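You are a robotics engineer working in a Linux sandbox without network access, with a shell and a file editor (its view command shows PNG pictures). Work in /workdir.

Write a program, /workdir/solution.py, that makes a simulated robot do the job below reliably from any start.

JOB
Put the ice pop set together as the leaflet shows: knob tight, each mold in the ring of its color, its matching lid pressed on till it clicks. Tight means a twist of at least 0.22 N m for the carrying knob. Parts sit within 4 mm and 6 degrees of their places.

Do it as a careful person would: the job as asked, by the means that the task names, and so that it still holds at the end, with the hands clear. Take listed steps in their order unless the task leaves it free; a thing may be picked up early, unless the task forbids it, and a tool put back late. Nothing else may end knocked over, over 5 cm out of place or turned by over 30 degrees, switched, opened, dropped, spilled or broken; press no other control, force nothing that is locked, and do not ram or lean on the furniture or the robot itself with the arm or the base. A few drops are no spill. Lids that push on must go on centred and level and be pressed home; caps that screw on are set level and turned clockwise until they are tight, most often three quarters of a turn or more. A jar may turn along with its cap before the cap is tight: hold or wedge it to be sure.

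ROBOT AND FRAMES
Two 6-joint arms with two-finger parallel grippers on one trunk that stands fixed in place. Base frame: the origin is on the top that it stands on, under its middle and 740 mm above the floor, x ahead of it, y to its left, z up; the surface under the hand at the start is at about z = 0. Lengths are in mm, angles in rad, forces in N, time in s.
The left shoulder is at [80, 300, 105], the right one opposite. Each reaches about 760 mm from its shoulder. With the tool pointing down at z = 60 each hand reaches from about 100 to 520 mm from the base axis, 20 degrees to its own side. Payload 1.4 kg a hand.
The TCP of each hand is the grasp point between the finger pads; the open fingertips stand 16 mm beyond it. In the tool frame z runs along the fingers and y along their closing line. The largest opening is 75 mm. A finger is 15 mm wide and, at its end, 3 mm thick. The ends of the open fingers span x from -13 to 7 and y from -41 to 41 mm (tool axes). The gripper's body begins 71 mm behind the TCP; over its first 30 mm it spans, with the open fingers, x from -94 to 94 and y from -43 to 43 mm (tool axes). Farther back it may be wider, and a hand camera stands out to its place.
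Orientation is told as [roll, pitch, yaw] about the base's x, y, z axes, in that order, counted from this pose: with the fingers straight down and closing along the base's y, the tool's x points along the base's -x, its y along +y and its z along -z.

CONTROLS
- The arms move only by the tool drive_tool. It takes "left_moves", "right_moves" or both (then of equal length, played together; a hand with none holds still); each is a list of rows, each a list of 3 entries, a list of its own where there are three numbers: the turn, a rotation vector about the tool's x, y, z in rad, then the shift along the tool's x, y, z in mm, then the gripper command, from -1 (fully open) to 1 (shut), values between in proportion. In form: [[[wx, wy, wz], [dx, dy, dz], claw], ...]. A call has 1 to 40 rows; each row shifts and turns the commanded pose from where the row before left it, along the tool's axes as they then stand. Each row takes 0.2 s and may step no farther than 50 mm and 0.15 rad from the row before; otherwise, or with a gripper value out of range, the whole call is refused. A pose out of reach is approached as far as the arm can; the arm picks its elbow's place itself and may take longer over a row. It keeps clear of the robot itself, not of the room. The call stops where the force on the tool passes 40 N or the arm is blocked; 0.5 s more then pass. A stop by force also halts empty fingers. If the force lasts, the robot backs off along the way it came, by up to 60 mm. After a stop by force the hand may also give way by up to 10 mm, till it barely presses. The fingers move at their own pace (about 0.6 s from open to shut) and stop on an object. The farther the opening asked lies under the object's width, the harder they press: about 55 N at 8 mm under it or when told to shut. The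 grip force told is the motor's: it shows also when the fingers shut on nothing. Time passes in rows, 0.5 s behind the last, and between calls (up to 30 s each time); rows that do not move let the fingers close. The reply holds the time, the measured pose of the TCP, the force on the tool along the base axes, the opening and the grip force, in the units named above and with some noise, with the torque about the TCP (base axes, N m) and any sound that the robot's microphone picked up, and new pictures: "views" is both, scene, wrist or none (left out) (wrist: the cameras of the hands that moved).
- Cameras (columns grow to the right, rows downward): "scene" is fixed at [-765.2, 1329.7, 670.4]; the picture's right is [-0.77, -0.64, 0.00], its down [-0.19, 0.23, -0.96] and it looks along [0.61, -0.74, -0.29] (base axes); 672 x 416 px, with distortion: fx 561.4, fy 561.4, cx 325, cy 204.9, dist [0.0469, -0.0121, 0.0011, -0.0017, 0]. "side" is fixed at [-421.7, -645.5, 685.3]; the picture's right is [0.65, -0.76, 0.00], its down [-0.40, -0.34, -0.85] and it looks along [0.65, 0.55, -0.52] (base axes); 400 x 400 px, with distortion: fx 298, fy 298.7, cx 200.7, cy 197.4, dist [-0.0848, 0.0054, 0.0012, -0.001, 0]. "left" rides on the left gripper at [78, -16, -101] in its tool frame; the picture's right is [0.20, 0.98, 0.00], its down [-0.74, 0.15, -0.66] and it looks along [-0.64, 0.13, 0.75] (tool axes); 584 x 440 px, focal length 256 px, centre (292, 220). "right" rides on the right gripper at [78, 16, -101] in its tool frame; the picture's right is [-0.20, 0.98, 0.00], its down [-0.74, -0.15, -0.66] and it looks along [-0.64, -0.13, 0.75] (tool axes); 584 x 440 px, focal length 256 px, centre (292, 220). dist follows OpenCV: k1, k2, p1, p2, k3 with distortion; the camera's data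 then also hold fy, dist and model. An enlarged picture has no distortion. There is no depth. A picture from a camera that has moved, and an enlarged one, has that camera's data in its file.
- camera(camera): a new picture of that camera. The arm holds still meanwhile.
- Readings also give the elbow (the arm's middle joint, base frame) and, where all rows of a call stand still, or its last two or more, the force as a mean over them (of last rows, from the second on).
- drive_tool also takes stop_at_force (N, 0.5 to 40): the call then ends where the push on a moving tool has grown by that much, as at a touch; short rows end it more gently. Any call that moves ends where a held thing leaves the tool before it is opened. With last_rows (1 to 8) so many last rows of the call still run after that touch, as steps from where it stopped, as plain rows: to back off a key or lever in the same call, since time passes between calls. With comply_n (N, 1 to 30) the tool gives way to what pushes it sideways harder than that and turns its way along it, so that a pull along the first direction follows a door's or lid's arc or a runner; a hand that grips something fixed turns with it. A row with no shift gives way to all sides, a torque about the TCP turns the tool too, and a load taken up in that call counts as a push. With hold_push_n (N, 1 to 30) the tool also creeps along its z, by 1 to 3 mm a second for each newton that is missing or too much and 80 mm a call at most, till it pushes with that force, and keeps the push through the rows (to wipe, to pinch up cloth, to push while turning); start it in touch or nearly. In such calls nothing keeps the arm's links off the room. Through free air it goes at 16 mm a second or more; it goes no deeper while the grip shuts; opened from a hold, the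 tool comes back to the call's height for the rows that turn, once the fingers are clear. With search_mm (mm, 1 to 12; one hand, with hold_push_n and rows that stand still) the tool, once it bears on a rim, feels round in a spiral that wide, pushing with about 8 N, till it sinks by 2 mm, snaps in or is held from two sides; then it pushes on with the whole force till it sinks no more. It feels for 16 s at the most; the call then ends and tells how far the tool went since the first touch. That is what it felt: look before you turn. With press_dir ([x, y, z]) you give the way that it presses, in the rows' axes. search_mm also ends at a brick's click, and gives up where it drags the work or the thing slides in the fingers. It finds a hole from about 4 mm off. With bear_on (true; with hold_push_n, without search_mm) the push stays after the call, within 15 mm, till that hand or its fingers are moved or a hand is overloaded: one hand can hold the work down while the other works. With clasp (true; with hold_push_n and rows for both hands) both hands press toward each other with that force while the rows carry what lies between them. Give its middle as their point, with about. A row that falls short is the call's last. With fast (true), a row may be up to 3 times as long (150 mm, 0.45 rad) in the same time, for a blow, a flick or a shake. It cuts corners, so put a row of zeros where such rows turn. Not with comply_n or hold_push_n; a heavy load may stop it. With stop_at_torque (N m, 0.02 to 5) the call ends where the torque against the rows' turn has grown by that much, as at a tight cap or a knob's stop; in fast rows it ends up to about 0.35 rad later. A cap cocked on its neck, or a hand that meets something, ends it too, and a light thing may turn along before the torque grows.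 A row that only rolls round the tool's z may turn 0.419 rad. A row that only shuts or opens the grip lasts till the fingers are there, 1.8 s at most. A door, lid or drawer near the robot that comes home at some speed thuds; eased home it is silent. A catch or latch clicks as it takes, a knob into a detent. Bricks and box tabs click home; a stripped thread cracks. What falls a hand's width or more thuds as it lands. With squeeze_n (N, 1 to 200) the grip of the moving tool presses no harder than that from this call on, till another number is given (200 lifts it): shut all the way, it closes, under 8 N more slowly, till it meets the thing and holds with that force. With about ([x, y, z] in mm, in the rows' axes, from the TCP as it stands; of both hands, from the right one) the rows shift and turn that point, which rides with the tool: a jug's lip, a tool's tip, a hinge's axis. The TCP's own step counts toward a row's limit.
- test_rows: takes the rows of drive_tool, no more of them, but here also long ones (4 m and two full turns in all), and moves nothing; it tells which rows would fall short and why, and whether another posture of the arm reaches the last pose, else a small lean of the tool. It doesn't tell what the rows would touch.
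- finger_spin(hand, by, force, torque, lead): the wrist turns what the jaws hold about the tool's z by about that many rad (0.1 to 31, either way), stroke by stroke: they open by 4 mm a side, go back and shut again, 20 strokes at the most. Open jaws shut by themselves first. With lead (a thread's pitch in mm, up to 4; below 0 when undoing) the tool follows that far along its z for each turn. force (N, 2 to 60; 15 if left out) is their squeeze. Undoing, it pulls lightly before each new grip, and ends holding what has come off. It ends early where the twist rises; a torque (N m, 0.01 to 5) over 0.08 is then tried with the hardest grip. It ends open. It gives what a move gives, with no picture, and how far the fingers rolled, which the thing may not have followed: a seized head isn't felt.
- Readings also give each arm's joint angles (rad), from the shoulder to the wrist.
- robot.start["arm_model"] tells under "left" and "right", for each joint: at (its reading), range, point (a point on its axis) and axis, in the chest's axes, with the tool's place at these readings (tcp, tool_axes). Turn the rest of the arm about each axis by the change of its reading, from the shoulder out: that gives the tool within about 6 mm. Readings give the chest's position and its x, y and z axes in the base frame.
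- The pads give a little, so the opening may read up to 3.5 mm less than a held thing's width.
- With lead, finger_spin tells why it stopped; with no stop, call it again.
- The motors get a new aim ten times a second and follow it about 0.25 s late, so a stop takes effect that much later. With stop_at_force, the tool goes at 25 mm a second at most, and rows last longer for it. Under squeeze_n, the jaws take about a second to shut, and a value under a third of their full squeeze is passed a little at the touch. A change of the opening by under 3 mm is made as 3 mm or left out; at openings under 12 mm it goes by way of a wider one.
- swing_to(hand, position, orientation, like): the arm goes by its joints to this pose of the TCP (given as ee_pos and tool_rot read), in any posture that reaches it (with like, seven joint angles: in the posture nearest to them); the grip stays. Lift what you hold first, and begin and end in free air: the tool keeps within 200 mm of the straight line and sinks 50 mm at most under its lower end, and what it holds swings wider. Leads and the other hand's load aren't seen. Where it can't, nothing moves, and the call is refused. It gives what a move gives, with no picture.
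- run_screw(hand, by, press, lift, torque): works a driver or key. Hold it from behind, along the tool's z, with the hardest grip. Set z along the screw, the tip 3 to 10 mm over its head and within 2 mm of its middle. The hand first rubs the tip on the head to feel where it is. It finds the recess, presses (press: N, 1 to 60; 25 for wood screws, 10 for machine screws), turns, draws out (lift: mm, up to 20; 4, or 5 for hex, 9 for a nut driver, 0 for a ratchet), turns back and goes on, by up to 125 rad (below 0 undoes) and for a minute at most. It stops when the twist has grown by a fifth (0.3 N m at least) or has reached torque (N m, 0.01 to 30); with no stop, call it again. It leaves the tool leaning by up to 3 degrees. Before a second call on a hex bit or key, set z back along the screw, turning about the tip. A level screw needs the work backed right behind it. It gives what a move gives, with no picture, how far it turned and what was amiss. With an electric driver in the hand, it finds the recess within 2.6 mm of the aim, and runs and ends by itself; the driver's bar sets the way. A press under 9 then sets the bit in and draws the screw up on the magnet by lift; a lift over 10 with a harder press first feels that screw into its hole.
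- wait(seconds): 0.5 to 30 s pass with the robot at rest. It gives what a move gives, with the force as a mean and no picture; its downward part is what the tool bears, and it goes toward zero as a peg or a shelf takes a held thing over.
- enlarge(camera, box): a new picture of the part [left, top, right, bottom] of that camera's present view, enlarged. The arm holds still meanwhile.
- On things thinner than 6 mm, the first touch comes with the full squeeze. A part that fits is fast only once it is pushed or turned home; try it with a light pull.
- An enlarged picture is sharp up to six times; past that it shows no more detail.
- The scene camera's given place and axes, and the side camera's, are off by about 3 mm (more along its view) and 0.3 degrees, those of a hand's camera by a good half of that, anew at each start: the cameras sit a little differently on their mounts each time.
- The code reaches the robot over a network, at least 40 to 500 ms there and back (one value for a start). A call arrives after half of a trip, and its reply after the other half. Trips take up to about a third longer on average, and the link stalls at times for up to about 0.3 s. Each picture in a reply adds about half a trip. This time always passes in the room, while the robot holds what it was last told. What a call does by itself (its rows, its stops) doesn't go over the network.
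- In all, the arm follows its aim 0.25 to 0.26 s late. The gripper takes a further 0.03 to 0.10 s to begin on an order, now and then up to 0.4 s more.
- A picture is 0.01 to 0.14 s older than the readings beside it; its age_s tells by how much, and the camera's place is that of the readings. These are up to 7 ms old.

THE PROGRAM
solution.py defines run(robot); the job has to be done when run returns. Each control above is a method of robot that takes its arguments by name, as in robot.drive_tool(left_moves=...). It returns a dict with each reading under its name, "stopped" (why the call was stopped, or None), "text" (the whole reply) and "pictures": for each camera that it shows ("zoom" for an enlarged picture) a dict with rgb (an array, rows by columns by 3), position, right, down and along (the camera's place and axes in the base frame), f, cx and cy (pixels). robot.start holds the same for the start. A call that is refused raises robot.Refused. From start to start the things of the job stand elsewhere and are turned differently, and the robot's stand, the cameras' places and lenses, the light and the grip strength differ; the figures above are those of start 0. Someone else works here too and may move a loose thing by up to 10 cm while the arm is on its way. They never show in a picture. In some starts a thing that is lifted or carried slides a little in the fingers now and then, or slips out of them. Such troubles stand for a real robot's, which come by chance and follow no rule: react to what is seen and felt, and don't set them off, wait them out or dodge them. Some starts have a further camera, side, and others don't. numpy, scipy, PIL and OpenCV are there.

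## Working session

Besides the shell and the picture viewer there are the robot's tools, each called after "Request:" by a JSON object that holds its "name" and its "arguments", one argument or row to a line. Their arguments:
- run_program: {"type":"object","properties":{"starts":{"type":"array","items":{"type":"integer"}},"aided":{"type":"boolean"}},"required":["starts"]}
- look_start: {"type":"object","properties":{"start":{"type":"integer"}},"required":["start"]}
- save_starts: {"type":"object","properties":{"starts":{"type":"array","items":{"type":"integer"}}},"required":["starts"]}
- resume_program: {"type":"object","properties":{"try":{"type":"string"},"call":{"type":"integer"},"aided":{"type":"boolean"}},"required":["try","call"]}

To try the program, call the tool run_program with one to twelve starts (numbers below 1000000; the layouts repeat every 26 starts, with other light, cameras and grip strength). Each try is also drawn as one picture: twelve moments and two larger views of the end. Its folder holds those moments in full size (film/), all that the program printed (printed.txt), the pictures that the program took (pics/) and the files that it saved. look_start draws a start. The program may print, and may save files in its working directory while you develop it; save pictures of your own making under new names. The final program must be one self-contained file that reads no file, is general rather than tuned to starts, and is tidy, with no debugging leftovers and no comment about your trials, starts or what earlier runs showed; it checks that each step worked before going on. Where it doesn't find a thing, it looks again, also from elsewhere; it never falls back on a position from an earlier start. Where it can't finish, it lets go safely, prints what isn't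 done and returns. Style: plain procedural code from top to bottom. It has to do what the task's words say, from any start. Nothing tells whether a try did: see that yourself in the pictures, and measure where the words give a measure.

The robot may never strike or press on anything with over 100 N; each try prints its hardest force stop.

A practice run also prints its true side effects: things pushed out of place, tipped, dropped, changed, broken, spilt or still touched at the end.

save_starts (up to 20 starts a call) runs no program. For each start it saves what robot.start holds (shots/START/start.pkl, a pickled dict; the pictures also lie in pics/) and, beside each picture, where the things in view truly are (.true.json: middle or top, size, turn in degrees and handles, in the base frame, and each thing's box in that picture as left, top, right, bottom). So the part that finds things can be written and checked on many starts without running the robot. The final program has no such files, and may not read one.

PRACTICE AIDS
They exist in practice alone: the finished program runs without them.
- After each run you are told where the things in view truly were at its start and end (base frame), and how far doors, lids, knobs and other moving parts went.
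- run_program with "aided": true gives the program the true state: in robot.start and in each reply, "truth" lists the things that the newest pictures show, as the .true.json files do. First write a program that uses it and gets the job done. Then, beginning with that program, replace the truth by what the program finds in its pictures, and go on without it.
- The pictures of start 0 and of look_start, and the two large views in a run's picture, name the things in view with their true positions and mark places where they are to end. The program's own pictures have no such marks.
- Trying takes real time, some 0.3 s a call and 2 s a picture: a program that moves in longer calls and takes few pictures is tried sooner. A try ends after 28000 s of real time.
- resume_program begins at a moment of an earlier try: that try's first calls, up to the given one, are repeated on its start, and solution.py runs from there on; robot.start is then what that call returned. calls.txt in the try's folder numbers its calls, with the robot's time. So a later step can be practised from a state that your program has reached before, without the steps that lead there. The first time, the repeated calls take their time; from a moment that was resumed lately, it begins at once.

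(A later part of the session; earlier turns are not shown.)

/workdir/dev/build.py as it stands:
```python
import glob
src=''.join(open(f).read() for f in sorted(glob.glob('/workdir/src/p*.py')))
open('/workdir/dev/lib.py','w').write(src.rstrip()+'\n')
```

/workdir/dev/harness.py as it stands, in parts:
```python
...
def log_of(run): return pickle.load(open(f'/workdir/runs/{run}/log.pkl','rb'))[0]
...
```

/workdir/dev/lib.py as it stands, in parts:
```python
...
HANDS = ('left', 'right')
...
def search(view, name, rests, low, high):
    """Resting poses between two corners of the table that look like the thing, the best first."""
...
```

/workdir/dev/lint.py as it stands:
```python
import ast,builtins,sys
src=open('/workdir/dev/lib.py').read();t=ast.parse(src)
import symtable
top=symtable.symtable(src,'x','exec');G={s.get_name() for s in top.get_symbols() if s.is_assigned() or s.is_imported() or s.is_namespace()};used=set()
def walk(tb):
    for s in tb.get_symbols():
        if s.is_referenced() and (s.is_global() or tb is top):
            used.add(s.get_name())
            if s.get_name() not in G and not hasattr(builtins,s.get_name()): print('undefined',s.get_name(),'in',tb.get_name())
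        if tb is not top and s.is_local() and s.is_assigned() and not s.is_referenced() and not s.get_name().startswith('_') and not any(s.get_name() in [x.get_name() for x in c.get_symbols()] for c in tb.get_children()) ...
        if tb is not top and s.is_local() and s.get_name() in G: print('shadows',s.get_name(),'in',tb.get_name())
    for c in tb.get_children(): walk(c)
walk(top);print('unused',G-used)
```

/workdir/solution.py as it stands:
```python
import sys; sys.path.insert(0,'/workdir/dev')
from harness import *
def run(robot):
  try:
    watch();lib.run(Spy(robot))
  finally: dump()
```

Request:
{"name": "run_program", "arguments": {
  "starts": [26,27,28,31,32,35,36,38,39,48,71,44]
}}

```text
start 26: the program ran to its end; ended at 1506 s after 683 calls; force stops 0; side effects: none; picture: runs/029_start26/film.png
truly, at the start (base frame, mm): ice pop stand middle [298.0, -63.0, 45.0], turned -165.0 degrees; mold carrier middle [313.0, -376.0, 9.0], turned -176.0 degrees; red ice pop mold middle [456.0, 37.0, 48.0], turned -81.0 degrees; orange ice pop mold middle [486.0, -457.0, 48.0], turned 40.0 degrees; yellow ice pop mold middle [476.0, -58.0, 48.0], turned 71.0 degrees; green ice pop mold middle [476.0, -241.0, 48.0], turned 121.0 degrees; blue ice pop mold middle [430.0, 212.0, 48.0], turned 3.0 degrees; purple ice pop mold middle [473.0, -325.0, 48.0], turned 98.0 degrees; carrying knob middle [89.0, -96.0, 16.0], turned 57.0 degrees; red ice pop lid middle [93.0, 137.0, 18.0], turned 112.0 degrees; orange ice pop lid middle [504.0, 132.0, 18.0], turned -108.0 degrees; yellow ice pop lid middle [513.0, 337.0, 18.0], turned -52.0 degrees; green ice pop lid middle [496.0, 220.0, 18.0], turned 140.0 degrees; blue ice pop lid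 middle [180.0, 163.0, 18.0], turned -42.0 degrees; purple ice pop lid middle [415.0, 335.0, 18.0], turned -114.0 degrees; lid holder middle [287.0, 175.0, 29.0], turned -90.0 degrees
truly, at the end (base frame, mm): ice pop stand middle [299.0, -62.0, 45.0], turned -166.0 degrees; mold carrier middle [299.0, -62.0, 64.0], turned -106.0 degrees; red ice pop mold middle [358.0, -47.0, 58.0], turned -49.0 degrees; orange ice pop mold middle [342.0, -106.0, 58.0], turned 160.0 degrees; yellow ice pop mold middle [281.0, -120.0, 58.0], turned 56.0 degrees; green ice pop mold middle [238.0, -77.0, 58.0], turned 107.0 degrees; blue ice pop mold middle [256.0, -18.0, 58.0], turned -59.0 degrees; purple ice pop mold middle [315.0, -1.0, 58.0], turned 175.0 degrees; carrying knob middle [299.0, -62.0, 103.0], turned 52.0 degrees; red ice pop lid middle [358.0, -47.0, 97.0], turned -171.0 degrees; orange ice pop lid middle [342.0, -106.0, 97.0], turned 154.0 degrees; yellow ice pop lid middle [281.0, -120.0, 97.0], turned 157.0 degrees; green ice pop lid middle [238.0, -77.0, 97.0], turned 170.0 degrees; blue ice pop lid middle [256.0, -18.0, 97.0], turned 170.0 degrees; purple ice pop lid middle [315.0, -1.0, 97.0], turned 140.0 degrees; lid holder middle [287.0, 175.0, 29.0], turned -90.0 degrees
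the purple mold is not where it was
the purple mold is not where it was
the red lid is not seen in the fingers
the set is put together

start 27: the program ran to its end; ended at 1159 s after 638 calls; force stops 0; side effects: none; picture: runs/029_start27/film.png
truly, at the start (base frame, mm): ice pop stand middle [353.0, 33.0, 45.0], turned -91.0 degrees; mold carrier middle [343.0, -194.0, 9.0], turned 119.0 degrees; red ice pop mold middle [454.0, 171.0, 48.0], turned -36.0 degrees; orange ice pop mold middle [235.0, -356.0, 48.0], turned 0.0 degrees; yellow ice pop mold middle [162.0, 205.0, 48.0], turned -76.0 degrees; green ice pop mold middle [498.0, -368.0, 48.0], turned 10.0 degrees; blue ice pop mold middle [279.0, 436.0, 48.0], turned -165.0 degrees; purple ice pop mold middle [134.0, -136.0, 48.0], turned 16.0 degrees; carrying knob middle [350.0, -431.0, 16.0], turned -28.0 degrees; red ice pop lid middle [391.0, 324.0, 18.0], turned 109.0 degrees; orange ice pop lid middle [553.0, 306.0, 18.0], turned 27.0 degrees; yellow ice pop lid middle [138.0, 109.0, 18.0], turned -162.0 degrees; green ice pop lid middle [174.0, -11.0, 18.0], turned -103.0 degrees; blue ice pop lid middle [170.0, 439.0, 18.0], turned 55.0 degrees; purple ice pop lid middle [461.0, 457.0, 18.0], turned -29.0 degrees; lid holder middle [287.0, 275.0, 29.0], turned -90.0 degrees
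truly, at the end (base frame, mm): ice pop stand middle [355.0, 29.0, 45.0], turned -88.0 degrees; mold carrier middle [355.0, 29.0, 64.0], turned 152.0 degrees; red ice pop mold middle [352.0, 91.0, 58.0], turned -79.0 degrees; orange ice pop mold middle [406.0, 61.0, 58.0], turned 113.0 degrees; yellow ice pop mold middle [411.0, -1.0, 58.0], turned -75.0 degrees; green ice pop mold middle [357.0, -32.0, 58.0], turned 57.0 degrees; blue ice pop mold middle [301.0, -4.0, 58.0], turned 134.0 degrees; purple ice pop mold middle [301.0, 57.0, 58.0], turned 65.0 degrees; carrying knob middle [355.0, 29.0, 103.0], turned -166.0 degrees; red ice pop lid middle [352.0, 91.0, 97.0], turned 103.0 degrees; orange ice pop lid middle [406.0, 61.0, 97.0], turned 115.0 degrees; yellow ice pop lid middle [411.0, -1.0, 97.0], turned -170.0 degrees; green ice pop lid middle [357.0, -32.0, 97.0], turned 124.0 degrees; blue ice pop lid middle [301.0, -4.0, 97.0], turned -166.0 degrees; purple ice pop lid middle [301.0, 57.0, 97.0], turned 158.0 degrees; lid holder middle [287.0, 275.0, 29.0], turned -90.0 degrees
the set is put together

start 28: the program ran to its end; ended at 1271 s after 707 calls; force stops 0; side effects: none; picture: runs/029_start28/film.png
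truly, at the start (base frame, mm): ice pop stand middle [357.0, -160.0, 45.0], turned -87.0 degrees; mold carrier middle [245.0, -362.0, 9.0], turned 174.0 degrees; red ice pop mold middle [269.0, 241.0, 48.0], turned -7.0 degrees; orange ice pop mold middle [409.0, -317.0, 48.0], turned -108.0 degrees; yellow ice pop mold middle [528.0, 188.0, 48.0], turned -175.0 degrees; green ice pop mold middle [385.0, -413.0, 48.0], turned 48.0 degrees; blue ice pop mold middle [445.0, 170.0, 48.0], turned -44.0 degrees; purple ice pop mold middle [535.0, -642.0, 48.0], turned 163.0 degrees; carrying knob middle [212.0, -648.0, 16.0], turned -127.0 degrees; red ice pop lid middle [110.0, 144.0, 18.0], turned -131.0 degrees; orange ice pop lid middle [447.0, 94.0, 18.0], turned 173.0 degrees; yellow ice pop lid middle [360.0, 275.0, 18.0], turned 169.0 degrees; green ice pop lid middle [423.0, 5.0, 18.0], turned 173.0 degrees; blue ice pop lid middle [192.0, -64.0, 18.0], turned -40.0 degrees; purple ice pop lid middle [167.0, -188.0, 18.0], turned -134.0 degrees; ice pop leaflet middle [638.0, -195.0, 133.0], turned -90.0 degrees
truly, at the end (base frame, mm): ice pop stand middle [357.0, -160.0, 45.0], turned -87.0 degrees; mold carrier middle [357.0, -160.0, 64.0], turned -87.0 degrees; red ice pop mold middle [355.0, -99.0, 58.0], turned -77.0 degrees; orange ice pop mold middle [408.0, -125.0, 58.0], turned -101.0 degrees; yellow ice pop mold middle [412.0, -189.0, 58.0], turned 4.0 degrees; green ice pop mold middle [361.0, -222.0, 58.0], turned 128.0 degrees; blue ice pop mold middle [304.0, -194.0, 58.0], turned -101.0 degrees; purple ice pop mold middle [302.0, -133.0, 58.0], turned 179.0 degrees; carrying knob middle [357.0, -160.0, 103.0], turned -179.0 degrees; red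 ice pop lid middle [355.0, -99.0, 97.0], turned 39.0 degrees; orange ice pop lid middle [408.0, -125.0, 97.0], turned 162.0 degrees; yellow ice pop lid middle [412.0, -189.0, 97.0], turned -114.0 degrees; green ice pop lid middle [361.0, -222.0, 97.0], turned 173.0 degrees; blue ice pop lid middle [304.0, -194.0, 97.0], turned 98.0 degrees; purple ice pop lid middle [302.0, -133.0, 97.0], turned -140.0 degrees; lid holder middle [287.0, 75.0, 29.0], turned -90.0 degrees
the left arm was stopped: stopped in row 5 (left hand): the held thing left the tool; the commanded pose is now the measured one
the set is put together

start 31: the program ran to its end; ended at 1248 s after 598 calls; force stops 0; side effects: none; picture: runs/029_start31/film.png
truly, at the start (base frame, mm): ice pop stand middle [375.0, -176.0, 45.0], turned -88.0 degrees; mold carrier middle [325.0, -396.0, 9.0], turned -68.0 degrees; red ice pop mold middle [181.0, -227.0, 48.0], turned -135.0 degrees; orange ice pop mold middle [374.0, -659.0, 48.0], turned 108.0 degrees; yellow ice pop mold middle [488.0, -39.0, 48.0], turned 74.0 degrees; green ice pop mold middle [565.0, -516.0, 48.0], turned -115.0 degrees; blue ice pop mold middle [401.0, -36.0, 48.0], turned -45.0 degrees; purple ice pop mold middle [549.0, -401.0, 48.0], turned 119.0 degrees; carrying knob middle [148.0, -511.0, 16.0], turned -20.0 degrees; red ice pop lid middle [105.0, 78.0, 18.0], turned -150.0 degrees; orange ice pop lid middle [152.0, -131.0, 18.0], turned -100.0 degrees; yellow ice pop lid middle [554.0, 164.0, 18.0], turned 163.0 degrees; green ice pop lid middle [182.0, -15.0, 18.0], turned 150.0 degrees; blue ice pop lid middle [524.0, 259.0, 18.0], turned -10.0 degrees; purple ice pop lid middle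 [443.0, 113.0, 18.0], turned 67.0 degrees; lid holder middle [287.0, 75.0, 29.0], turned -90.0 degrees
truly, at the end (base frame, mm): ice pop stand middle [375.0, -176.0, 45.0], turned -87.0 degrees; mold carrier middle [375.0, -176.0, 64.0], turned -27.0 degrees; red ice pop mold middle [371.0, -113.0, 58.0], turned -74.0 degrees; orange ice pop mold middle [427.0, -141.0, 58.0], turned 155.0 degrees; yellow ice pop mold middle [431.0, -204.0, 58.0], turned 143.0 degrees; green ice pop mold middle [379.0, -238.0, 58.0], turned -52.0 degrees; blue ice pop mold middle [322.0, -210.0, 58.0], turned -82.0 degrees; purple ice pop mold middle [320.0, -147.0, 58.0], turned 95.0 degrees; carrying knob middle [375.0, -176.0, 103.0], turned -155.0 degrees; red ice pop lid middle [371.0, -113.0, 97.0], turned 114.0 degrees; orange ice pop lid middle [427.0, -141.0, 97.0], turned 174.0 degrees; yellow ice pop lid middle [431.0, -204.0, 97.0], turned -152.0 degrees; green ice pop lid middle [379.0, -238.0, 97.0], turned -20.0 degrees; blue ice pop lid middle [322.0, -210.0, 97.0], turned -155.0 degrees; purple ice pop lid middle [320.0, -147.0, 97.0], turned 142.0 degrees; lid holder middle [287.0, 75.0, 29.0], turned -90.0 degrees
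the set is put together

start 32: the program ran to its end; ended at 1290 s after 706 calls; force stops 0; side effects: none; picture: runs/029_start32/film.png
truly, at the start (base frame, mm): ice pop stand middle [347.0, -170.0, 45.0], turned -90.0 degrees; mold carrier middle [195.0, -468.0, 9.0], turned 98.0 degrees; red ice pop mold middle [522.0, 141.0, 48.0], turned -71.0 degrees; orange ice pop mold middle [407.0, -643.0, 48.0], turned -87.0 degrees; yellow ice pop mold middle [408.0, 11.0, 48.0], turned 61.0 degrees; green ice pop mold middle [527.0, -439.0, 48.0], turned 21.0 degrees; blue ice pop mold middle [450.0, 282.0, 48.0], turned 60.0 degrees; purple ice pop mold middle [326.0, -611.0, 48.0], turned 1.0 degrees; carrying knob middle [188.0, -272.0, 16.0], turned 98.0 degrees; red ice pop lid middle [121.0, 141.0, 18.0], turned -154.0 degrees; orange ice pop lid middle [188.0, -175.0, 18.0], turned -138.0 degrees; yellow ice pop lid middle [490.0, -139.0, 18.0], turned -71.0 degrees; green ice pop lid middle [433.0, 94.0, 18.0], turned 158.0 degrees; blue ice pop lid middle [435.0, 191.0, 18.0], turned 92.0 degrees; purple ice pop lid middle [272.0, 280.0, 18.0], turned 143.0 degrees; lid holder middle [287.0, 75.0, 29.0], turned -90.0 degrees
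truly, at the end (base frame, mm): ice pop stand middle [347.0, -170.0, 45.0], turned -90.0 degrees; mold carrier middle [347.0, -170.0, 64.0], turned -150.0 degrees; red ice pop mold middle [348.0, -108.0, 58.0], turned -117.0 degrees; orange ice pop mold middle [400.0, -139.0, 58.0], turned -42.0 degrees; yellow ice pop mold middle [401.0, -201.0, 58.0], turned 103.0 degrees; green ice pop mold middle [347.0, -231.0, 58.0], turned 83.0 degrees; blue ice pop mold middle [292.0, -201.0, 58.0], turned 28.0 degrees; purple ice pop mold middle [292.0, -139.0, 58.0], turned 15.0 degrees; carrying knob middle [347.0, -170.0, 103.0], turned 158.0 degrees; red ice pop lid middle [348.0, -108.0, 97.0], turned 111.0 degrees; orange ice pop lid middle [400.0, -139.0, 97.0], turned -132.0 degrees; yellow ice pop lid middle [401.0, -201.0, 97.0], turned -155.0 degrees; green ice pop lid middle [347.0, -231.0, 97.0], turned -114.0 degrees; blue ice pop lid middle [292.0, -201.0, 97.0], turned 130.0 degrees; purple ice pop lid middle [292.0, -139.0, 97.0], turned 176.0 degrees; lid holder middle [287.0, 75.0, 29.0], turned -90.0 degrees
the knob does not go onto its place
the set is put together

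start 35: the program ran to its end; ended at 1177 s after 644 calls; force stops 0; side effects: none; picture: runs/029_start35/film.png
truly, at the start (base frame, mm): ice pop stand middle [347.0, 130.0, 45.0], turned -90.0 degrees; mold carrier middle [195.0, -67.0, 9.0], turned -3.0 degrees; red ice pop mold middle [384.0, 426.0, 48.0], turned 96.0 degrees; orange ice pop mold middle [399.0, -38.0, 48.0], turned -100.0 degrees; yellow ice pop mold middle [442.0, 425.0, 48.0], turned 90.0 degrees; green ice pop mold middle [344.0, -164.0, 48.0], turned -124.0 degrees; blue ice pop mold middle [497.0, 109.0, 48.0], turned 42.0 degrees; purple ice pop mold middle [441.0, -253.0, 48.0], turned 41.0 degrees; carrying knob middle [420.0, -163.0, 16.0], turned 91.0 degrees; red ice pop lid middle [552.0, 466.0, 18.0], turned 77.0 degrees; orange ice pop lid middle [325.0, 541.0, 18.0], turned 155.0 degrees; yellow ice pop lid middle [159.0, 208.0, 18.0], turned 60.0 degrees; green ice pop lid middle [454.0, 284.0, 18.0], turned -7.0 degrees; blue ice pop lid middle [44.0, 422.0, 18.0], turned -42.0 degrees; purple ice pop lid middle [462.0, 580.0, 18.0], turned 106.0 degrees; lid holder middle [287.0, 375.0, 29.0], turned -90.0 degrees
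truly, at the end (base frame, mm): ice pop stand middle [347.0, 130.0, 45.0], turned -90.0 degrees; mold carrier middle [347.0, 130.0, 64.0], turned 90.0 degrees; red ice pop mold middle [345.0, 192.0, 58.0], turned 29.0 degrees; orange ice pop mold middle [401.0, 160.0, 58.0], turned -53.0 degrees; yellow ice pop mold middle [400.0, 98.0, 58.0], turned 10.0 degrees; green ice pop mold middle [347.0, 68.0, 58.0], turned -105.0 degrees; blue ice pop mold middle [293.0, 99.0, 58.0], turned 81.0 degrees; purple ice pop mold middle [292.0, 160.0, 58.0], turned 99.0 degrees; carrying knob middle [347.0, 130.0, 103.0], turned -149.0 degrees; red ice pop lid middle [345.0, 192.0, 97.0], turned 81.0 degrees; orange ice pop lid middle [401.0, 160.0, 97.0], turned 127.0 degrees; yellow ice pop lid middle [400.0, 98.0, 97.0], turned -92.0 degrees; green ice pop lid middle [347.0, 68.0, 97.0], turned -149.0 degrees; blue ice pop lid middle [293.0, 99.0, 97.0], turned 117.0 degrees; purple ice pop lid middle [292.0, 160.0, 97.0], turned 111.0 degrees; lid holder middle [287.0, 375.0, 29.0], turned -90.0 degrees
the set is put together

start 36: the program ran to its end; ended at 1400 s after 731 calls; force stops 0; side effects: none; picture: runs/029_start36/film.png
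truly, at the start (base frame, mm): ice pop stand middle [355.0, -190.0, 45.0], turned -95.0 degrees; mold carrier middle [231.0, -447.0, 9.0], turned 143.0 degrees; red ice pop mold middle [480.0, 16.0, 48.0], turned 149.0 degrees; orange ice pop mold middle [498.0, -217.0, 48.0], turned 104.0 degrees; yellow ice pop mold middle [187.0, 242.0, 48.0], turned 99.0 degrees; green ice pop mold middle [392.0, -498.0, 48.0], turned 58.0 degrees; blue ice pop mold middle [166.0, 175.0, 48.0], turned 128.0 degrees; purple ice pop mold middle [388.0, -351.0, 48.0], turned 177.0 degrees; carrying knob middle [491.0, -452.0, 16.0], turned 142.0 degrees; red ice pop lid middle [171.0, -112.0, 18.0], turned 151.0 degrees; orange ice pop lid middle [469.0, 99.0, 18.0], turned 10.0 degrees; yellow ice pop lid middle [275.0, 252.0, 18.0], turned 140.0 degrees; green ice pop lid middle [437.0, 246.0, 18.0], turned -124.0 degrees; blue ice pop lid middle [239.0, -34.0, 56.0], turned 118.0 degrees; purple ice pop lid middle [204.0, -256.0, 18.0], turned -143.0 degrees; lid holder middle [287.0, 75.0, 29.0], turned -90.0 degrees
truly, at the end (base frame, mm): ice pop stand middle [356.0, -189.0, 45.0], turned -94.0 degrees; mold carrier middle [356.0, -190.0, 64.0], turned -154.0 degrees; red ice pop mold middle [362.0, -128.0, 58.0], turned 113.0 degrees; orange ice pop mold middle [413.0, -162.0, 58.0], turned 81.0 degrees; yellow ice pop mold middle [408.0, -224.0, 58.0], turned 97.0 degrees; green ice pop mold middle [351.0, -250.0, 58.0], turned 55.0 degrees; blue ice pop mold middle [302.0, -217.0, 58.0], turned 48.0 degrees; purple ice pop mold middle [304.0, -155.0, 58.0], turned 157.0 degrees; carrying knob middle [356.0, -189.0, 103.0], turned 177.0 degrees; red ice pop lid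 middle [362.0, -128.0, 97.0], turned -155.0 degrees; orange ice pop lid middle [413.0, -162.0, 97.0], turned -10.0 degrees; yellow ice pop lid middle [408.0, -224.0, 97.0], turned -150.0 degrees; green ice pop lid middle [351.0, -250.0, 97.0], turned -160.0 degrees; blue ice pop lid middle [302.0, -217.0, 97.0], turned 71.0 degrees; purple ice pop lid middle [304.0, -155.0, 97.0], turned -15.0 degrees; lid holder middle [287.0, 75.0, 29.0], turned -90.0 degrees
the right arm was stopped: stopped in row 13 (right hand): the held thing left the tool; the commanded pose is now the measured one
the orange lid is not where it was
the left arm was stopped: stopped in row 40 (left hand): the held thing left the tool; the commanded pose is now the measured one
the left hand has no room for the purple lid there
the set is put together

start 38: the program ran to its end; ended at 1427 s after 704 calls; force stops 0; side effects: none; picture: runs/029_start38/film.png
truly, at the start (base frame, mm): ice pop stand middle [347.0, -70.0, 45.0], turned -90.0 degrees; mold carrier middle [256.0, -299.0, 9.0], turned -21.0 degrees; red ice pop mold middle [438.0, 368.0, 48.0], turned 104.0 degrees; orange ice pop mold middle [566.0, -474.0, 48.0], turned 147.0 degrees; yellow ice pop mold middle [483.0, 206.0, 48.0], turned -89.0 degrees; green ice pop mold middle [437.0, -494.0, 48.0], turned -147.0 degrees; blue ice pop mold middle [158.0, 28.0, 48.0], turned 32.0 degrees; purple ice pop mold middle [326.0, -473.0, 48.0], turned -98.0 degrees; carrying knob middle [159.0, -489.0, 16.0], turned -46.0 degrees; red ice pop lid middle [397.0, 234.0, 18.0], turned 79.0 degrees; orange ice pop lid middle [149.0, 139.0, 18.0], turned 131.0 degrees; yellow ice pop lid middle [160.0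, -94.0, 18.0], turned 104.0 degrees; green ice pop lid middle [257.0, 378.0, 18.0], turned 76.0 degrees; blue ice pop lid middle [61.0, 121.0, 18.0], turned -103.0 degrees; purple ice pop lid middle [433.0, 76.0, 18.0], turned -42.0 degrees; lid holder middle [287.0, 175.0, 29.0], turned -90.0 degrees
truly, at the end (base frame, mm): ice pop stand middle [347.0, -70.0, 45.0], turned -90.0 degrees; mold carrier middle [347.0, -70.0, 64.0], turned 89.0 degrees; red ice pop mold middle [348.0, -9.0, 58.0], turned 29.0 degrees; orange ice pop mold middle [400.0, -39.0, 58.0], turned 162.0 degrees; yellow ice pop mold middle [400.0, -101.0, 58.0], turned -5.0 degrees; green ice pop mold middle [347.0, -133.0, 58.0], turned -56.0 degrees; blue ice pop mold middle [292.0, -100.0, 58.0], turned -42.0 degrees; purple ice pop mold middle [293.0, -38.0, 58.0], turned -86.0 degrees; carrying knob middle [347.0, -70.0, 103.0], turned -134.0 degrees; red ice pop lid middle [348.0, -9.0, 97.0], turned 98.0 degrees; orange ice pop lid middle [400.0, -39.0, 97.0], turned 158.0 degrees; yellow ice pop lid middle [400.0, -101.0, 97.0], turned -140.0 degrees; green ice pop lid middle [347.0, -133.0, 97.0], turned 169.0 degrees; blue ice pop lid middle [292.0, -100.0, 97.0], turned -164.0 degrees; purple ice pop lid middle [293.0, -38.0, 97.0], turned -171.0 degrees; lid holder middle [287.0, 175.0, 29.0], turned -90.0 degrees
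the set is put together

start 39: the program ran to its end; ended at 1234 s after 650 calls; force stops 0; side effects: none; picture: runs/029_start39/film.png
truly, at the start (base frame, mm): ice pop stand middle [347.0, -70.0, 45.0], turned -90.0 degrees; mold carrier middle [239.0, -293.0, 9.0], turned -6.0 degrees; red ice pop mold middle [593.0, 184.0, 48.0], turned -4.0 degrees; orange ice pop mold middle [448.0, -376.0, 48.0], turned 102.0 degrees; yellow ice pop mold middle [162.0, 189.0, 48.0], turned -123.0 degrees; green ice pop mold middle [635.0, -370.0, 48.0], turned -148.0 degrees; blue ice pop mold middle [238.0, 329.0, 48.0], turned -147.0 degrees; purple ice pop mold middle [283.0, -518.0, 48.0], turned -37.0 degrees; carrying knob middle [415.0, -297.0, 16.0], turned 159.0 degrees; red ice pop lid middle [490.0, 79.0, 18.0], turned -24.0 degrees; orange ice pop lid middle [468.0, 225.0, 18.0], turned 27.0 degrees; yellow ice pop lid middle [367.0, 345.0, 18.0], turned -166.0 degrees; green ice pop lid middle [150.0, -1.0, 18.0], turned -178.0 degrees; blue ice pop lid middle [588.0, 299.0, 18.0], turned 49.0 degrees; purple ice pop lid middle [174.0, -92.0, 18.0], turned -32.0 degrees; lid holder middle [287.0, 175.0, 29.0], turned -90.0 degrees
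truly, at the end (base frame, mm): ice pop stand middle [347.0, -70.0, 45.0], turned -89.0 degrees; mold carrier middle [347.0, -70.0, 64.0], turned 91.0 degrees; red ice pop mold middle [345.0, -8.0, 58.0], turned -18.0 degrees; orange ice pop mold middle [400.0, -37.0, 58.0], turned 117.0 degrees; yellow ice pop mold middle [403.0, -99.0, 58.0], turned -122.0 degrees; green ice pop mold middle [348.0, -131.0, 58.0], turned -114.0 degrees; blue ice pop mold middle [293.0, -102.0, 58.0], turned 148.0 degrees; purple ice pop mold middle [294.0, -40.0, 58.0], turned -7.0 degrees; carrying knob middle [347.0, -70.0, 103.0], turned 139.0 degrees; red ice pop lid middle [345.0, -8.0, 97.0], turned -155.0 degrees; orange ice pop lid middle [400.0, -37.0, 97.0], turned 77.0 degrees; yellow ice pop lid middle [403.0, -99.0, 97.0], turned 97.0 degrees; green ice pop lid middle [348.0, -131.0, 97.0], turned -141.0 degrees; blue ice pop lid middle [293.0, -102.0, 97.0], turned -134.0 degrees; purple ice pop lid middle [294.0, -40.0, 97.0], turned -142.0 degrees; lid holder middle [287.0, 175.0, 29.0], turned -90.0 degrees
the set is put together

start 48: the program ran to its end; ended at 1236 s after 628 calls; force stops 0; side effects: none; picture: runs/029_start48/film.png
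truly, at the start (base frame, mm): ice pop stand middle [347.0, 230.0, 45.0], turned -90.0 degrees; mold carrier middle [332.0, -232.0, 9.0], turned 119.0 degrees; red ice pop mold middle [109.0, 475.0, 48.0], turned -148.0 degrees; orange ice pop mold middle [322.0, -40.0, 48.0], turned 68.0 degrees; yellow ice pop mold middle [350.0, 654.0, 48.0], turned 102.0 degrees; green ice pop mold middle [538.0, -22.0, 48.0], turned 34.0 degrees; blue ice pop mold middle [425.0, 667.0, 48.0], turned -64.0 degrees; purple ice pop mold middle [425.0, 24.0, 48.0], turned -6.0 degrees; carrying knob middle [132.0, 63.0, 16.0], turned 148.0 degrees; red ice pop lid middle [446.0, 534.0, 18.0], turned 47.0 degrees; orange ice pop lid middle [184.0, 266.0, 18.0], turned -109.0 degrees; yellow ice pop lid middle [532.0, 498.0, 18.0], turned -76.0 degrees; green ice pop lid middle [227.0, 91.0, 18.0], turned 162.0 degrees; blue ice pop lid middle [440.0, 408.0, 18.0], turned 159.0 degrees; purple ice pop lid middle [485.0, 309.0, 18.0], turned 87.0 degrees; lid holder middle [287.0, 475.0, 29.0], turned -90.0 degrees
truly, at the end (base frame, mm): ice pop stand middle [347.0, 230.0, 45.0], turned -90.0 degrees; mold carrier middle [348.0, 230.0, 64.0], turned 150.0 degrees; red ice pop mold middle [348.0, 292.0, 58.0], turned 166.0 degrees; orange ice pop mold middle [401.0, 260.0, 58.0], turned 116.0 degrees; yellow ice pop mold middle [400.0, 198.0, 58.0], turned 0.0 degrees; green ice pop mold middle [347.0, 169.0, 58.0], turned 63.0 degrees; blue ice pop mold middle [293.0, 199.0, 58.0], turned -122.0 degrees; purple ice pop mold middle [295.0, 260.0, 58.0], turned 9.0 degrees; carrying knob middle [347.0, 230.0, 103.0], turned 135.0 degrees; red ice pop lid middle [348.0, 292.0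, 97.0], turned 96.0 degrees; orange ice pop lid middle [401.0, 260.0, 97.0], turned 179.0 degrees; yellow ice pop lid middle [400.0, 198.0, 97.0], turned -155.0 degrees; green ice pop lid middle [347.0, 169.0, 97.0], turned -111.0 degrees; blue ice pop lid middle [293.0, 199.0, 97.0], turned -128.0 degrees; purple ice pop lid middle [295.0, 260.0, 97.0], turned 159.0 degrees; lid holder middle [287.0, 475.0, 29.0], turned -90.0 degrees
the set is put together

start 71: the program ran to its end; ended at 1244 s after 694 calls; force stops 0; side effects: none; picture: runs/029_start71/film.png
truly, at the start (base frame, mm): ice pop stand middle [250.0, -229.0, 45.0], turned 23.0 degrees; mold carrier middle [110.0, -586.0, 9.0], turned -102.0 degrees; red ice pop mold middle [403.0, -174.0, 48.0], turned 89.0 degrees; orange ice pop mold middle [604.0, -478.0, 48.0], turned -13.0 degrees; yellow ice pop mold middle [436.0, -88.0, 48.0], turned 13.0 degrees; green ice pop mold middle [253.0, -663.0, 48.0], turned -109.0 degrees; blue ice pop mold middle [351.0, -35.0, 48.0], turned -11.0 degrees; purple ice pop mold middle [413.0, -382.0, 48.0], turned 154.0 degrees; carrying knob middle [116.0, -426.0, 16.0], turned -179.0 degrees; red ice pop lid middle [428.0, 236.0, 18.0], turned 52.0 degrees; orange ice pop lid middle [146.0, 165.0, 18.0], turned 112.0 degrees; yellow ice pop lid middle [430.0, 28.0, 18.0], turned 102.0 degrees; green ice pop lid middle [209.0, 229.0, 18.0], turned 9.0 degrees; blue ice pop lid middle [381.0, 121.0, 18.0], turned 118.0 degrees; purple ice pop lid middle [24.0, -129.0, 18.0], turned -27.0 degrees; ice pop leaflet middle [599.0, -217.0, 133.0], turned -90.0 degrees
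truly, at the end (base frame, mm): ice pop stand middle [250.0, -229.0, 45.0], turned 25.0 degrees; mold carrier middle [250.0, -229.0, 64.0], turned 24.0 degrees; red ice pop mold middle [192.0, -255.0, 58.0], turned 84.0 degrees; orange ice pop mold middle [198.0, -194.0, 58.0], turned -78.0 degrees; yellow ice pop mold middle [256.0, -168.0, 58.0], turned 36.0 degrees; green ice pop mold middle [307.0, -204.0, 58.0], turned -56.0 degrees; blue ice pop mold middle [301.0, -266.0, 58.0], turned -108.0 degrees; purple ice pop mold middle [245.0, -291.0, 58.0], turned -121.0 degrees; carrying knob middle [250.0, -229.0, 103.0], turned -168.0 degrees; red ice pop lid middle [192.0, -255.0, 97.0], turned 108.0 degrees; orange ice pop lid middle [198.0, -194.0, 97.0], turned -36.0 degrees; yellow ice pop lid middle [256.0, -168.0, 97.0], turned -176.0 degrees; green ice pop lid middle [307.0, -204.0, 97.0], turned -70.0 degrees; blue ice pop lid middle [301.0, -266.0, 97.0], turned -162.0 degrees; purple ice pop lid middle [245.0, -291.0, 97.0], turned 148.0 degrees; lid holder middle [238.0, 42.0, 29.0], turned -87.0 degrees
the right arm was stopped: stopped in row 6 (right hand): the held thing left the tool; the commanded pose is now the measured one
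the right arm was stopped: stopped in row 6 (right hand): the held thing left the tool; the commanded pose is now the measured one
the set is put together

start 44: the program ran to its end; ended at 1068 s after 620 calls; force stops 0; side effects: none; picture: runs/029_start44/film.png
truly, at the start (base frame, mm): ice pop stand middle [325.0, -182.0, 45.0], turned -88.0 degrees; mold carrier middle [241.0, -411.0, 9.0], turned -105.0 degrees; red ice pop mold middle [484.0, -67.0, 48.0], turned 153.0 degrees; orange ice pop mold middle [530.0, -637.0, 48.0], turned 17.0 degrees; yellow ice pop mold middle [203.0, 242.0, 48.0], turned 19.0 degrees; green ice pop mold middle [421.0, -451.0, 48.0], turned 84.0 degrees; blue ice pop mold middle [478.0, 142.0, 48.0], turned 103.0 degrees; purple ice pop mold middle [572.0, -438.0, 48.0], turned -118.0 degrees; carrying knob middle [272.0, -637.0, 16.0], turned 159.0 degrees; red ice pop lid middle [402.0, -36.0, 18.0], turned -106.0 degrees; orange ice pop lid middle [597.0, 179.0, 18.0], turned -38.0 degrees; yellow ice pop lid middle [90.0, -107.0, 18.0], turned -77.0 degrees; green ice pop lid middle [218.0, 59.0, 55.0], turned -164.0 degrees; blue ice pop lid middle [107.0, 93.0, 18.0], turned -140.0 degrees; purple ice pop lid middle [163.0, -75.0, 18.0], turned -114.0 degrees; lid holder middle [287.0, 75.0, 29.0], turned -90.0 degrees
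truly, at the end (base frame, mm): ice pop stand middle [326.0, -182.0, 45.0], turned -87.0 degrees; mold carrier middle [326.0, -182.0, 64.0], turned -27.0 degrees; red ice pop mold middle [322.0, -119.0, 58.0], turned -158.0 degrees; orange ice pop mold middle [378.0, -148.0, 58.0], turned 49.0 degrees; yellow ice pop mold middle [382.0, -210.0, 58.0], turned 26.0 degrees; green ice pop mold middle [328.0, -243.0, 58.0], turned 174.0 degrees; blue ice pop mold middle [273.0, -217.0, 58.0], turned 105.0 degrees; purple ice pop mold middle [269.0, -155.0, 58.0], turned -132.0 degrees; carrying knob middle [326.0, -182.0, 103.0], turned -107.0 degrees; red ice pop lid middle [322.0, -119.0, 97.0], turned 159.0 degrees; orange ice pop lid middle [378.0, -148.0, 97.0], turned 177.0 degrees; yellow ice pop lid middle [382.0, -210.0, 97.0], turned -171.0 degrees; green ice pop lid middle [328.0, -243.0, 97.0], turned 127.0 degrees; blue ice pop lid middle [273.0, -217.0, 97.0], turned 82.0 degrees; purple ice pop lid middle [269.0, -155.0, 97.0], turned -144.0 degrees; lid holder middle [287.0, 75.0, 29.0], turned -90.0 degrees
the set is put together
```

```bash
cd /workdir && ls runs | tail -13 | tr '\n' ' '; echo; cd dev && cat > t36.py <<'E'
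"snaps and knob twist per run"
from harness import *
import glob
for d in sorted(glob.glob('/workdir/runs/'+sys.argv[1]+'_*')):
    run=d.split('/')[-1];L=log_of(run);txt=open(d+'/log.txt').read()
    k=int(re.search(r'(\d+) +\d+ == checkpoint knob',txt)[1])
    tw=[max(l[3]['left_wrist_torque'][2],l[3]['right_wrist_torque'][2]) for l in L if k-14<=l[0]<=k and 'clock' in l[3]]
    heard=[str(l[3]['heard']) for l in L if l[3].get('heard')]
    F=max(np.linalg.norm(l[3][h+'_wrist_force']) for l in L if 'clock' in l[3] for h in HANDS)
    print(run,'twist',max(tw),'snaps',sum('snap' in h for h in heard),'other',[h for h in heard if 'snap' not in h],'max force',round(F))
E
OMP_NUM_THREADS=1 python t36.py 029
```

```text
028_start49 029_start26 029_start27 029_start28 029_start31 029_start32 029_start35 029_start36 029_start38 029_start39 029_start44 029_start48 029_start71 
029_start26 twist 0.43 snaps 6 other [] max force 28
029_start27 twist 0.44 snaps 6 other [] max force 24
029_start28 twist 0.43 snaps 6 other [] max force 24
029_start31 twist 0.49 snaps 6 other [] max force 25
029_start32 twist 0.44 snaps 6 other [] max force 27
029_start35 twist 0.47 snaps 6 other [] max force 24
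029_start36 twist 0.43 snaps 6 other ['thud', 'thud'] max force 21
029_start38 twist 0.48 snaps 6 other [] max force 29
029_start39 twist 0.43 snaps 6 other [] max force 22
029_start44 twist 0.44 snaps 6 other [] max force 28
029_start48 twist 0.59 snaps 6 other [] max force 23
029_start71 twist 0.52 snaps 6 other [] max force 26
```

```bash
cd /workdir && for s in 26 32 36; do echo "=== $s"; grep -h -B8 -A5 "!! [^t]\|!! the [^s]\|!! the st" runs/029_start$s/log.txt | cut -c1-150 | grep -v "checkpoint\|heard: snap\|force \[" ; done | head -150
```

```text
=== 26
 317    732 purple mold [ 471. -324.   47.] tilt 1 v8 right lean 15 w 39 
 326    755    held True 37.8 [ 0.46  0.11 -2.2  -0.03 -0.02  0.01]
 328    762      glance True True [ 3.34 63.87  0.01] 
 331    767      glance True True [ 4.25 15.22  0.09] 
 338    778      glance True True [2.26 2.68 0.02] 
 342    784      glance True True [6.2  5.14 0.04] 
 342    784 purple mold [315.   3.  64.] tilt 2 v2 left lean 38 w 39 
 346    799      glance False True [6.38 5.35 0.2 ] 
 346    799 !! the purple mold is not where it was
 350    818    study purple mold right [313.   0.  63.] tilt 11 v2
 350    818 purple mold [313.   0.  63.] tilt 11 v2 left lean 23 w 39 
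 353    829      glance False True [5.39 4.05 0.19] 
 353    829 !! the purple mold is not where it was
 357    847    study purple mold right [313.   0.  63.] tilt 11 v2
 357    847 purple mold [313.   0.  63.] tilt 11 v2 left lean 23 w 39 
 360    860      glance True True [5.73 4.29 0.2 ] 
 367    872    held True 38.0 [ 3.47  0.86  0.74 -0.01  0.    0.  ]
 369    876      glance True True [ 2.66 65.29  0.01] 
 376    887      glance True True [ 1.86 12.98  0.01] 
 382    896      glance True True [1.99 0.42 0.03] 
 386    902      glance True True [3.13 1.43 0.01] 
 386    902 red lid [ 90. 139.  18.] tilt 71 v2 right lean 52 w 15.5 
 398    933    held False 14.7 [-0.22  0.   -0.4   0.   -0.01  0.  ]
 398    933 !! the red lid is not seen in the fingers
 401    943      glance: no red lid [ 386. -303.   80.] tilt 70 v3
 407    953 orange lid [502. 133.  18.] tilt 71 v8 left lean 53 w 15.5 
 417    975    held True 14.3 [-2.03  0.95  1.47 -0.    0.01 -0.01]
 419    984      glance True True [ 2.09 59.42  0.03] 
 424    992      glance True True [ 1.62 11.93  0.  ] 
=== 32
  63    135    held True 27.2 [-1.63  0.74 -0.01 -0.01  0.02 -0.02]
  65    145      glance True True [ 3.69 40.35  0.01] -0.02
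  68    148      glance True True [ 1.7  18.93  0.01] 0.01
  75    156      glance True True [ 0.85 11.16  0.01] -0.01
  77    158      glance True True [ 2.33 23.09  0.  ] 0.03
  84    166      glance True True [ 0.69 11.96  0.01] -0.02
  86    168      glance True True [ 1.19 19.84  0.01] 0.0
  88    170      glance True True [ 2.29 13.41  0.03] 0.01
  88    170 !! the knob does not go onto its place
  99    194 knob [171. -55.  30.] tilt 0 v2 right lean 15 w 27.4 
 109    218    held True 27.0 [ 0.8   0.37 -1.25 -0.   -0.01 -0.  ]
 111    223      glance True True [ 2.28 38.54  0.  ] -0.01
 114    226      glance True True [ 0.41 18.82  0.  ] 0.02
 118    231      glance True True [0.25 6.66 0.01] 0.03
=== 36
 270    536      glance True True [ 4.85 62.43  0.02] 
 273    540      glance True True [ 0.25 12.74  0.  ] 
 275    543      glance True True [ 2.61 -1.12  0.01] 
 279    547      glance True True [0.66 0.13 0.04] 
 279    547 green mold [ 385. -499.   47.] tilt 0 v7 right lean 23 w 39 
 287    562    held True 38.0 [ 0.58  0.5  -3.81 -0.01 -0.03  0.  ]
 288    567    # drive_tool stopped in row 13 (right hand): the held thing left the tool; the commanded pose is now the measured one ['heard: thud']
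 288    567 !! the right arm was stopped: stopped in row 13 (right hand): the held thing left the tool; the commanded pose is now the measured one
 289    568    lose green mold [ 354. -370.  190.] tilt 9 v8
 291    573    study green mold right [ 294. -405.   16.] tilt 89 v1
 293    578    study green mold right [ 293. -405.   16.] tilt 88 v2
 293    578 blue mold [161. 177.  48.] tilt 0 v3 right lean 30 w 39 
 302    594    held True 37.2 [ 1.03 -0.14  2.38  0.04 -0.02 -0.01]
--
 415    825      glance True True [3.05 0.96 0.01] 
 421    833    round red lid right lean 15
 433    846      glance True True [ 3.32 -1.65  0.01] 
 433    846 orange lid [465.  99.  18.] tilt 71 v5 right lean 45 w 15.5 
 435    851      glance: no orange lid [465. 116.  18.] tilt 71 v1
 435    851 !! the orange lid is not where it was
 439    864    study orange lid left [465. 116.  18.] tilt 71 v2
 439    864 yellow lid [270. 254.  18.] tilt 71 v6 left lean 90 w 15.5 via [ 144. -103.   18.] tilt 71
 447    886    held True 14.5 [-1.31  0.41 -0.92  0.   -0.01 -0.02]
 455    902 yellow lid [ 143. -102.   18.] tilt 71 v2 right lean 53 w 15.5 
 467    926    held True 14.1 [-4.52 -0.22  5.96  0.02 -0.02  0.01]
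--
 619   1180    round blue lid right lean 15
 629   1191      glance True True [ 0.98 -0.36  0.01] 
 629   1191 purple lid [ 197. -256.   18.] tilt 71 v37 left lean 75 w 15.5 via [445. 298.  18.] tilt 71
 640   1222    held False 14.7 [ 0.14  0.04  1.46  0.01 -0.    0.  ]
 641   1231    # drive_tool stopped in row 40 (left hand): the held thing left the tool; the commanded pose is now the measured one ['heard: thud']
 641   1231 !! the left arm was stopped: stopped in row 40 (left hand): the held thing left the tool; the commanded pose is now the measured one
 642   1232    lose purple lid [441. 105. 196.] tilt 98 v38
 644   1237    study purple lid left None
 646   1243    study purple lid left [429. 246.  13.] tilt 71 v1
 648   1246    study purple lid left [429. 246.  13.] tilt 71 v2
 648   1246 purple lid [426. 245.  17.] tilt 71 v2 left lean 75 w 15.5 via [364. 297.  18.] tilt 71
 656   1266    held True 14.3 [-0.49  0.57 -1.39 -0.01 -0.02  0.01]
 664   1280 purple lid [368. 303.  18.] tilt 71 v2 left lean 53 w 15.5 
 674   1294    held True 14.7 [-0.42  0.28 10.61  0.04 -0.75 -0.02]
 674   1294 !! the left hand has no room for the purple lid there
 684   1312      glance: no purple lid [269. 267.  15.] tilt 71 v1
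 687   1322    study purple lid left [269. 268.  16.] tilt 71 v2
 687   1322 purple lid [268. 268.  18.] tilt 71 v2 right lean 23 w 15.5 
 698   1344    held True 14.1 [-4.21 -0.15 -0.42 -0.    0.    0.  ]
 700   1354      glance True True [ 0.85 68.98  0.03] 
```

View /workdir/runs/029_start36/film.png

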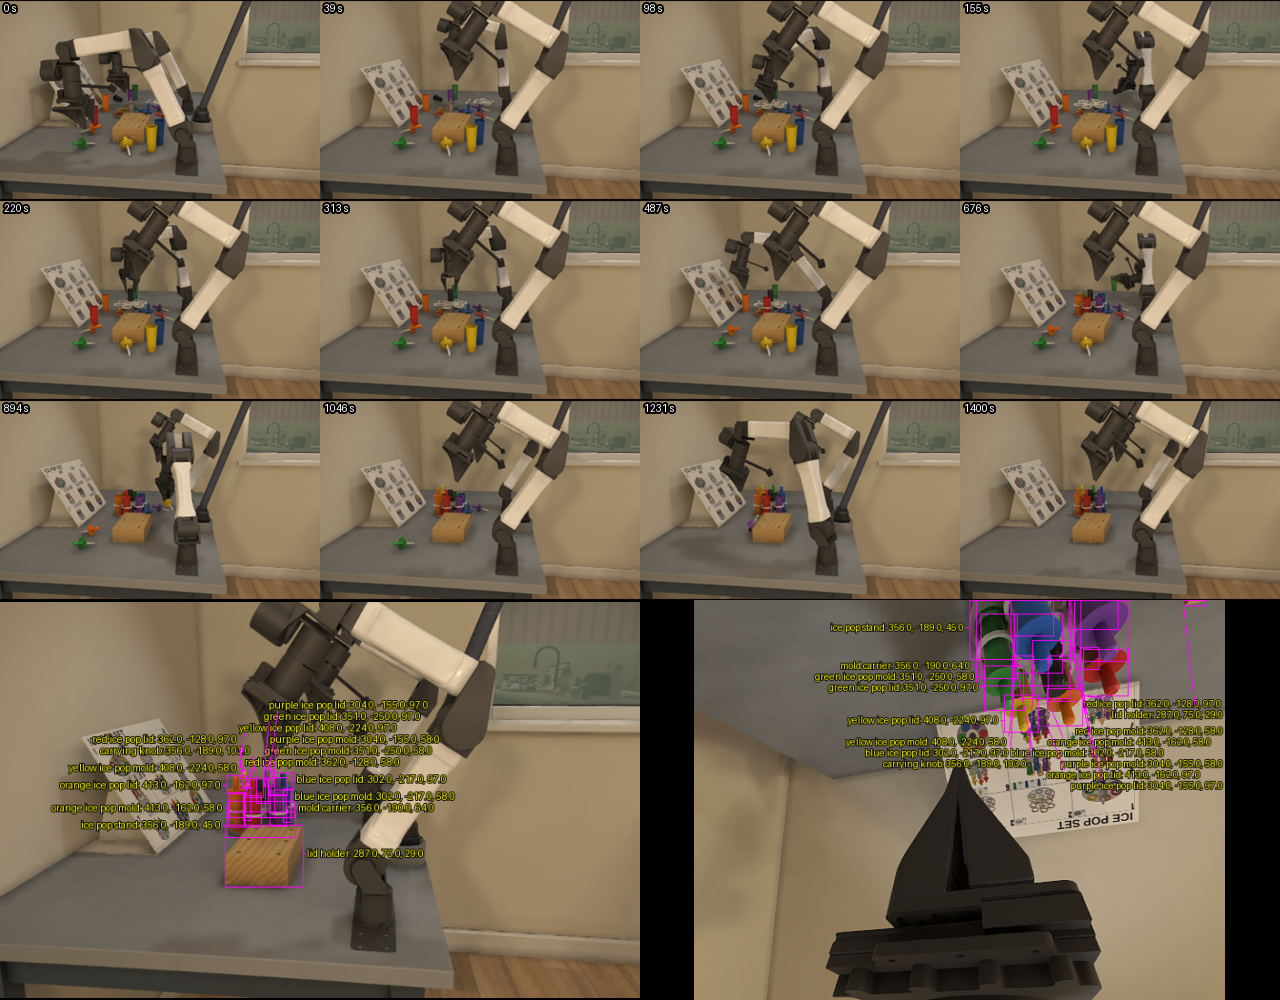

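```bash
cd /workdir && python dev/build.py && cp dev/lib.py solution.py && wc -l solution.py && python -m py_compile solution.py && python dev/lint.py 2>&1 | tail -20; grep -nE "open\(|pickle|imwrite|imread|np\.save|np\.load|os\.|sys\.|truth|debug|DEBUG|TODO|trial|start [0-9]" solution.py | head -30
```

```text
2051 solution.py
unused local score in search
shadows kind in seek
unused local count in gripper_balls
shadows kind in part_balls
shadows kind in distance_to
unused local ins in find_way
shadows kind in grips_of
unused local rank in grips_of
unused local width in grips_of
unused local height in grips_of
unused local floor in grips_of
unused local short in grips_of
shadows kind in own_room
shadows kind in spare_places
shadows kind in plan_route
shadows kind in plan_shove
unused local leans in viewpoints
unused local lens in viewpoints
shadows kind in lower_onto_place
unused {'run', 'kind'}
```

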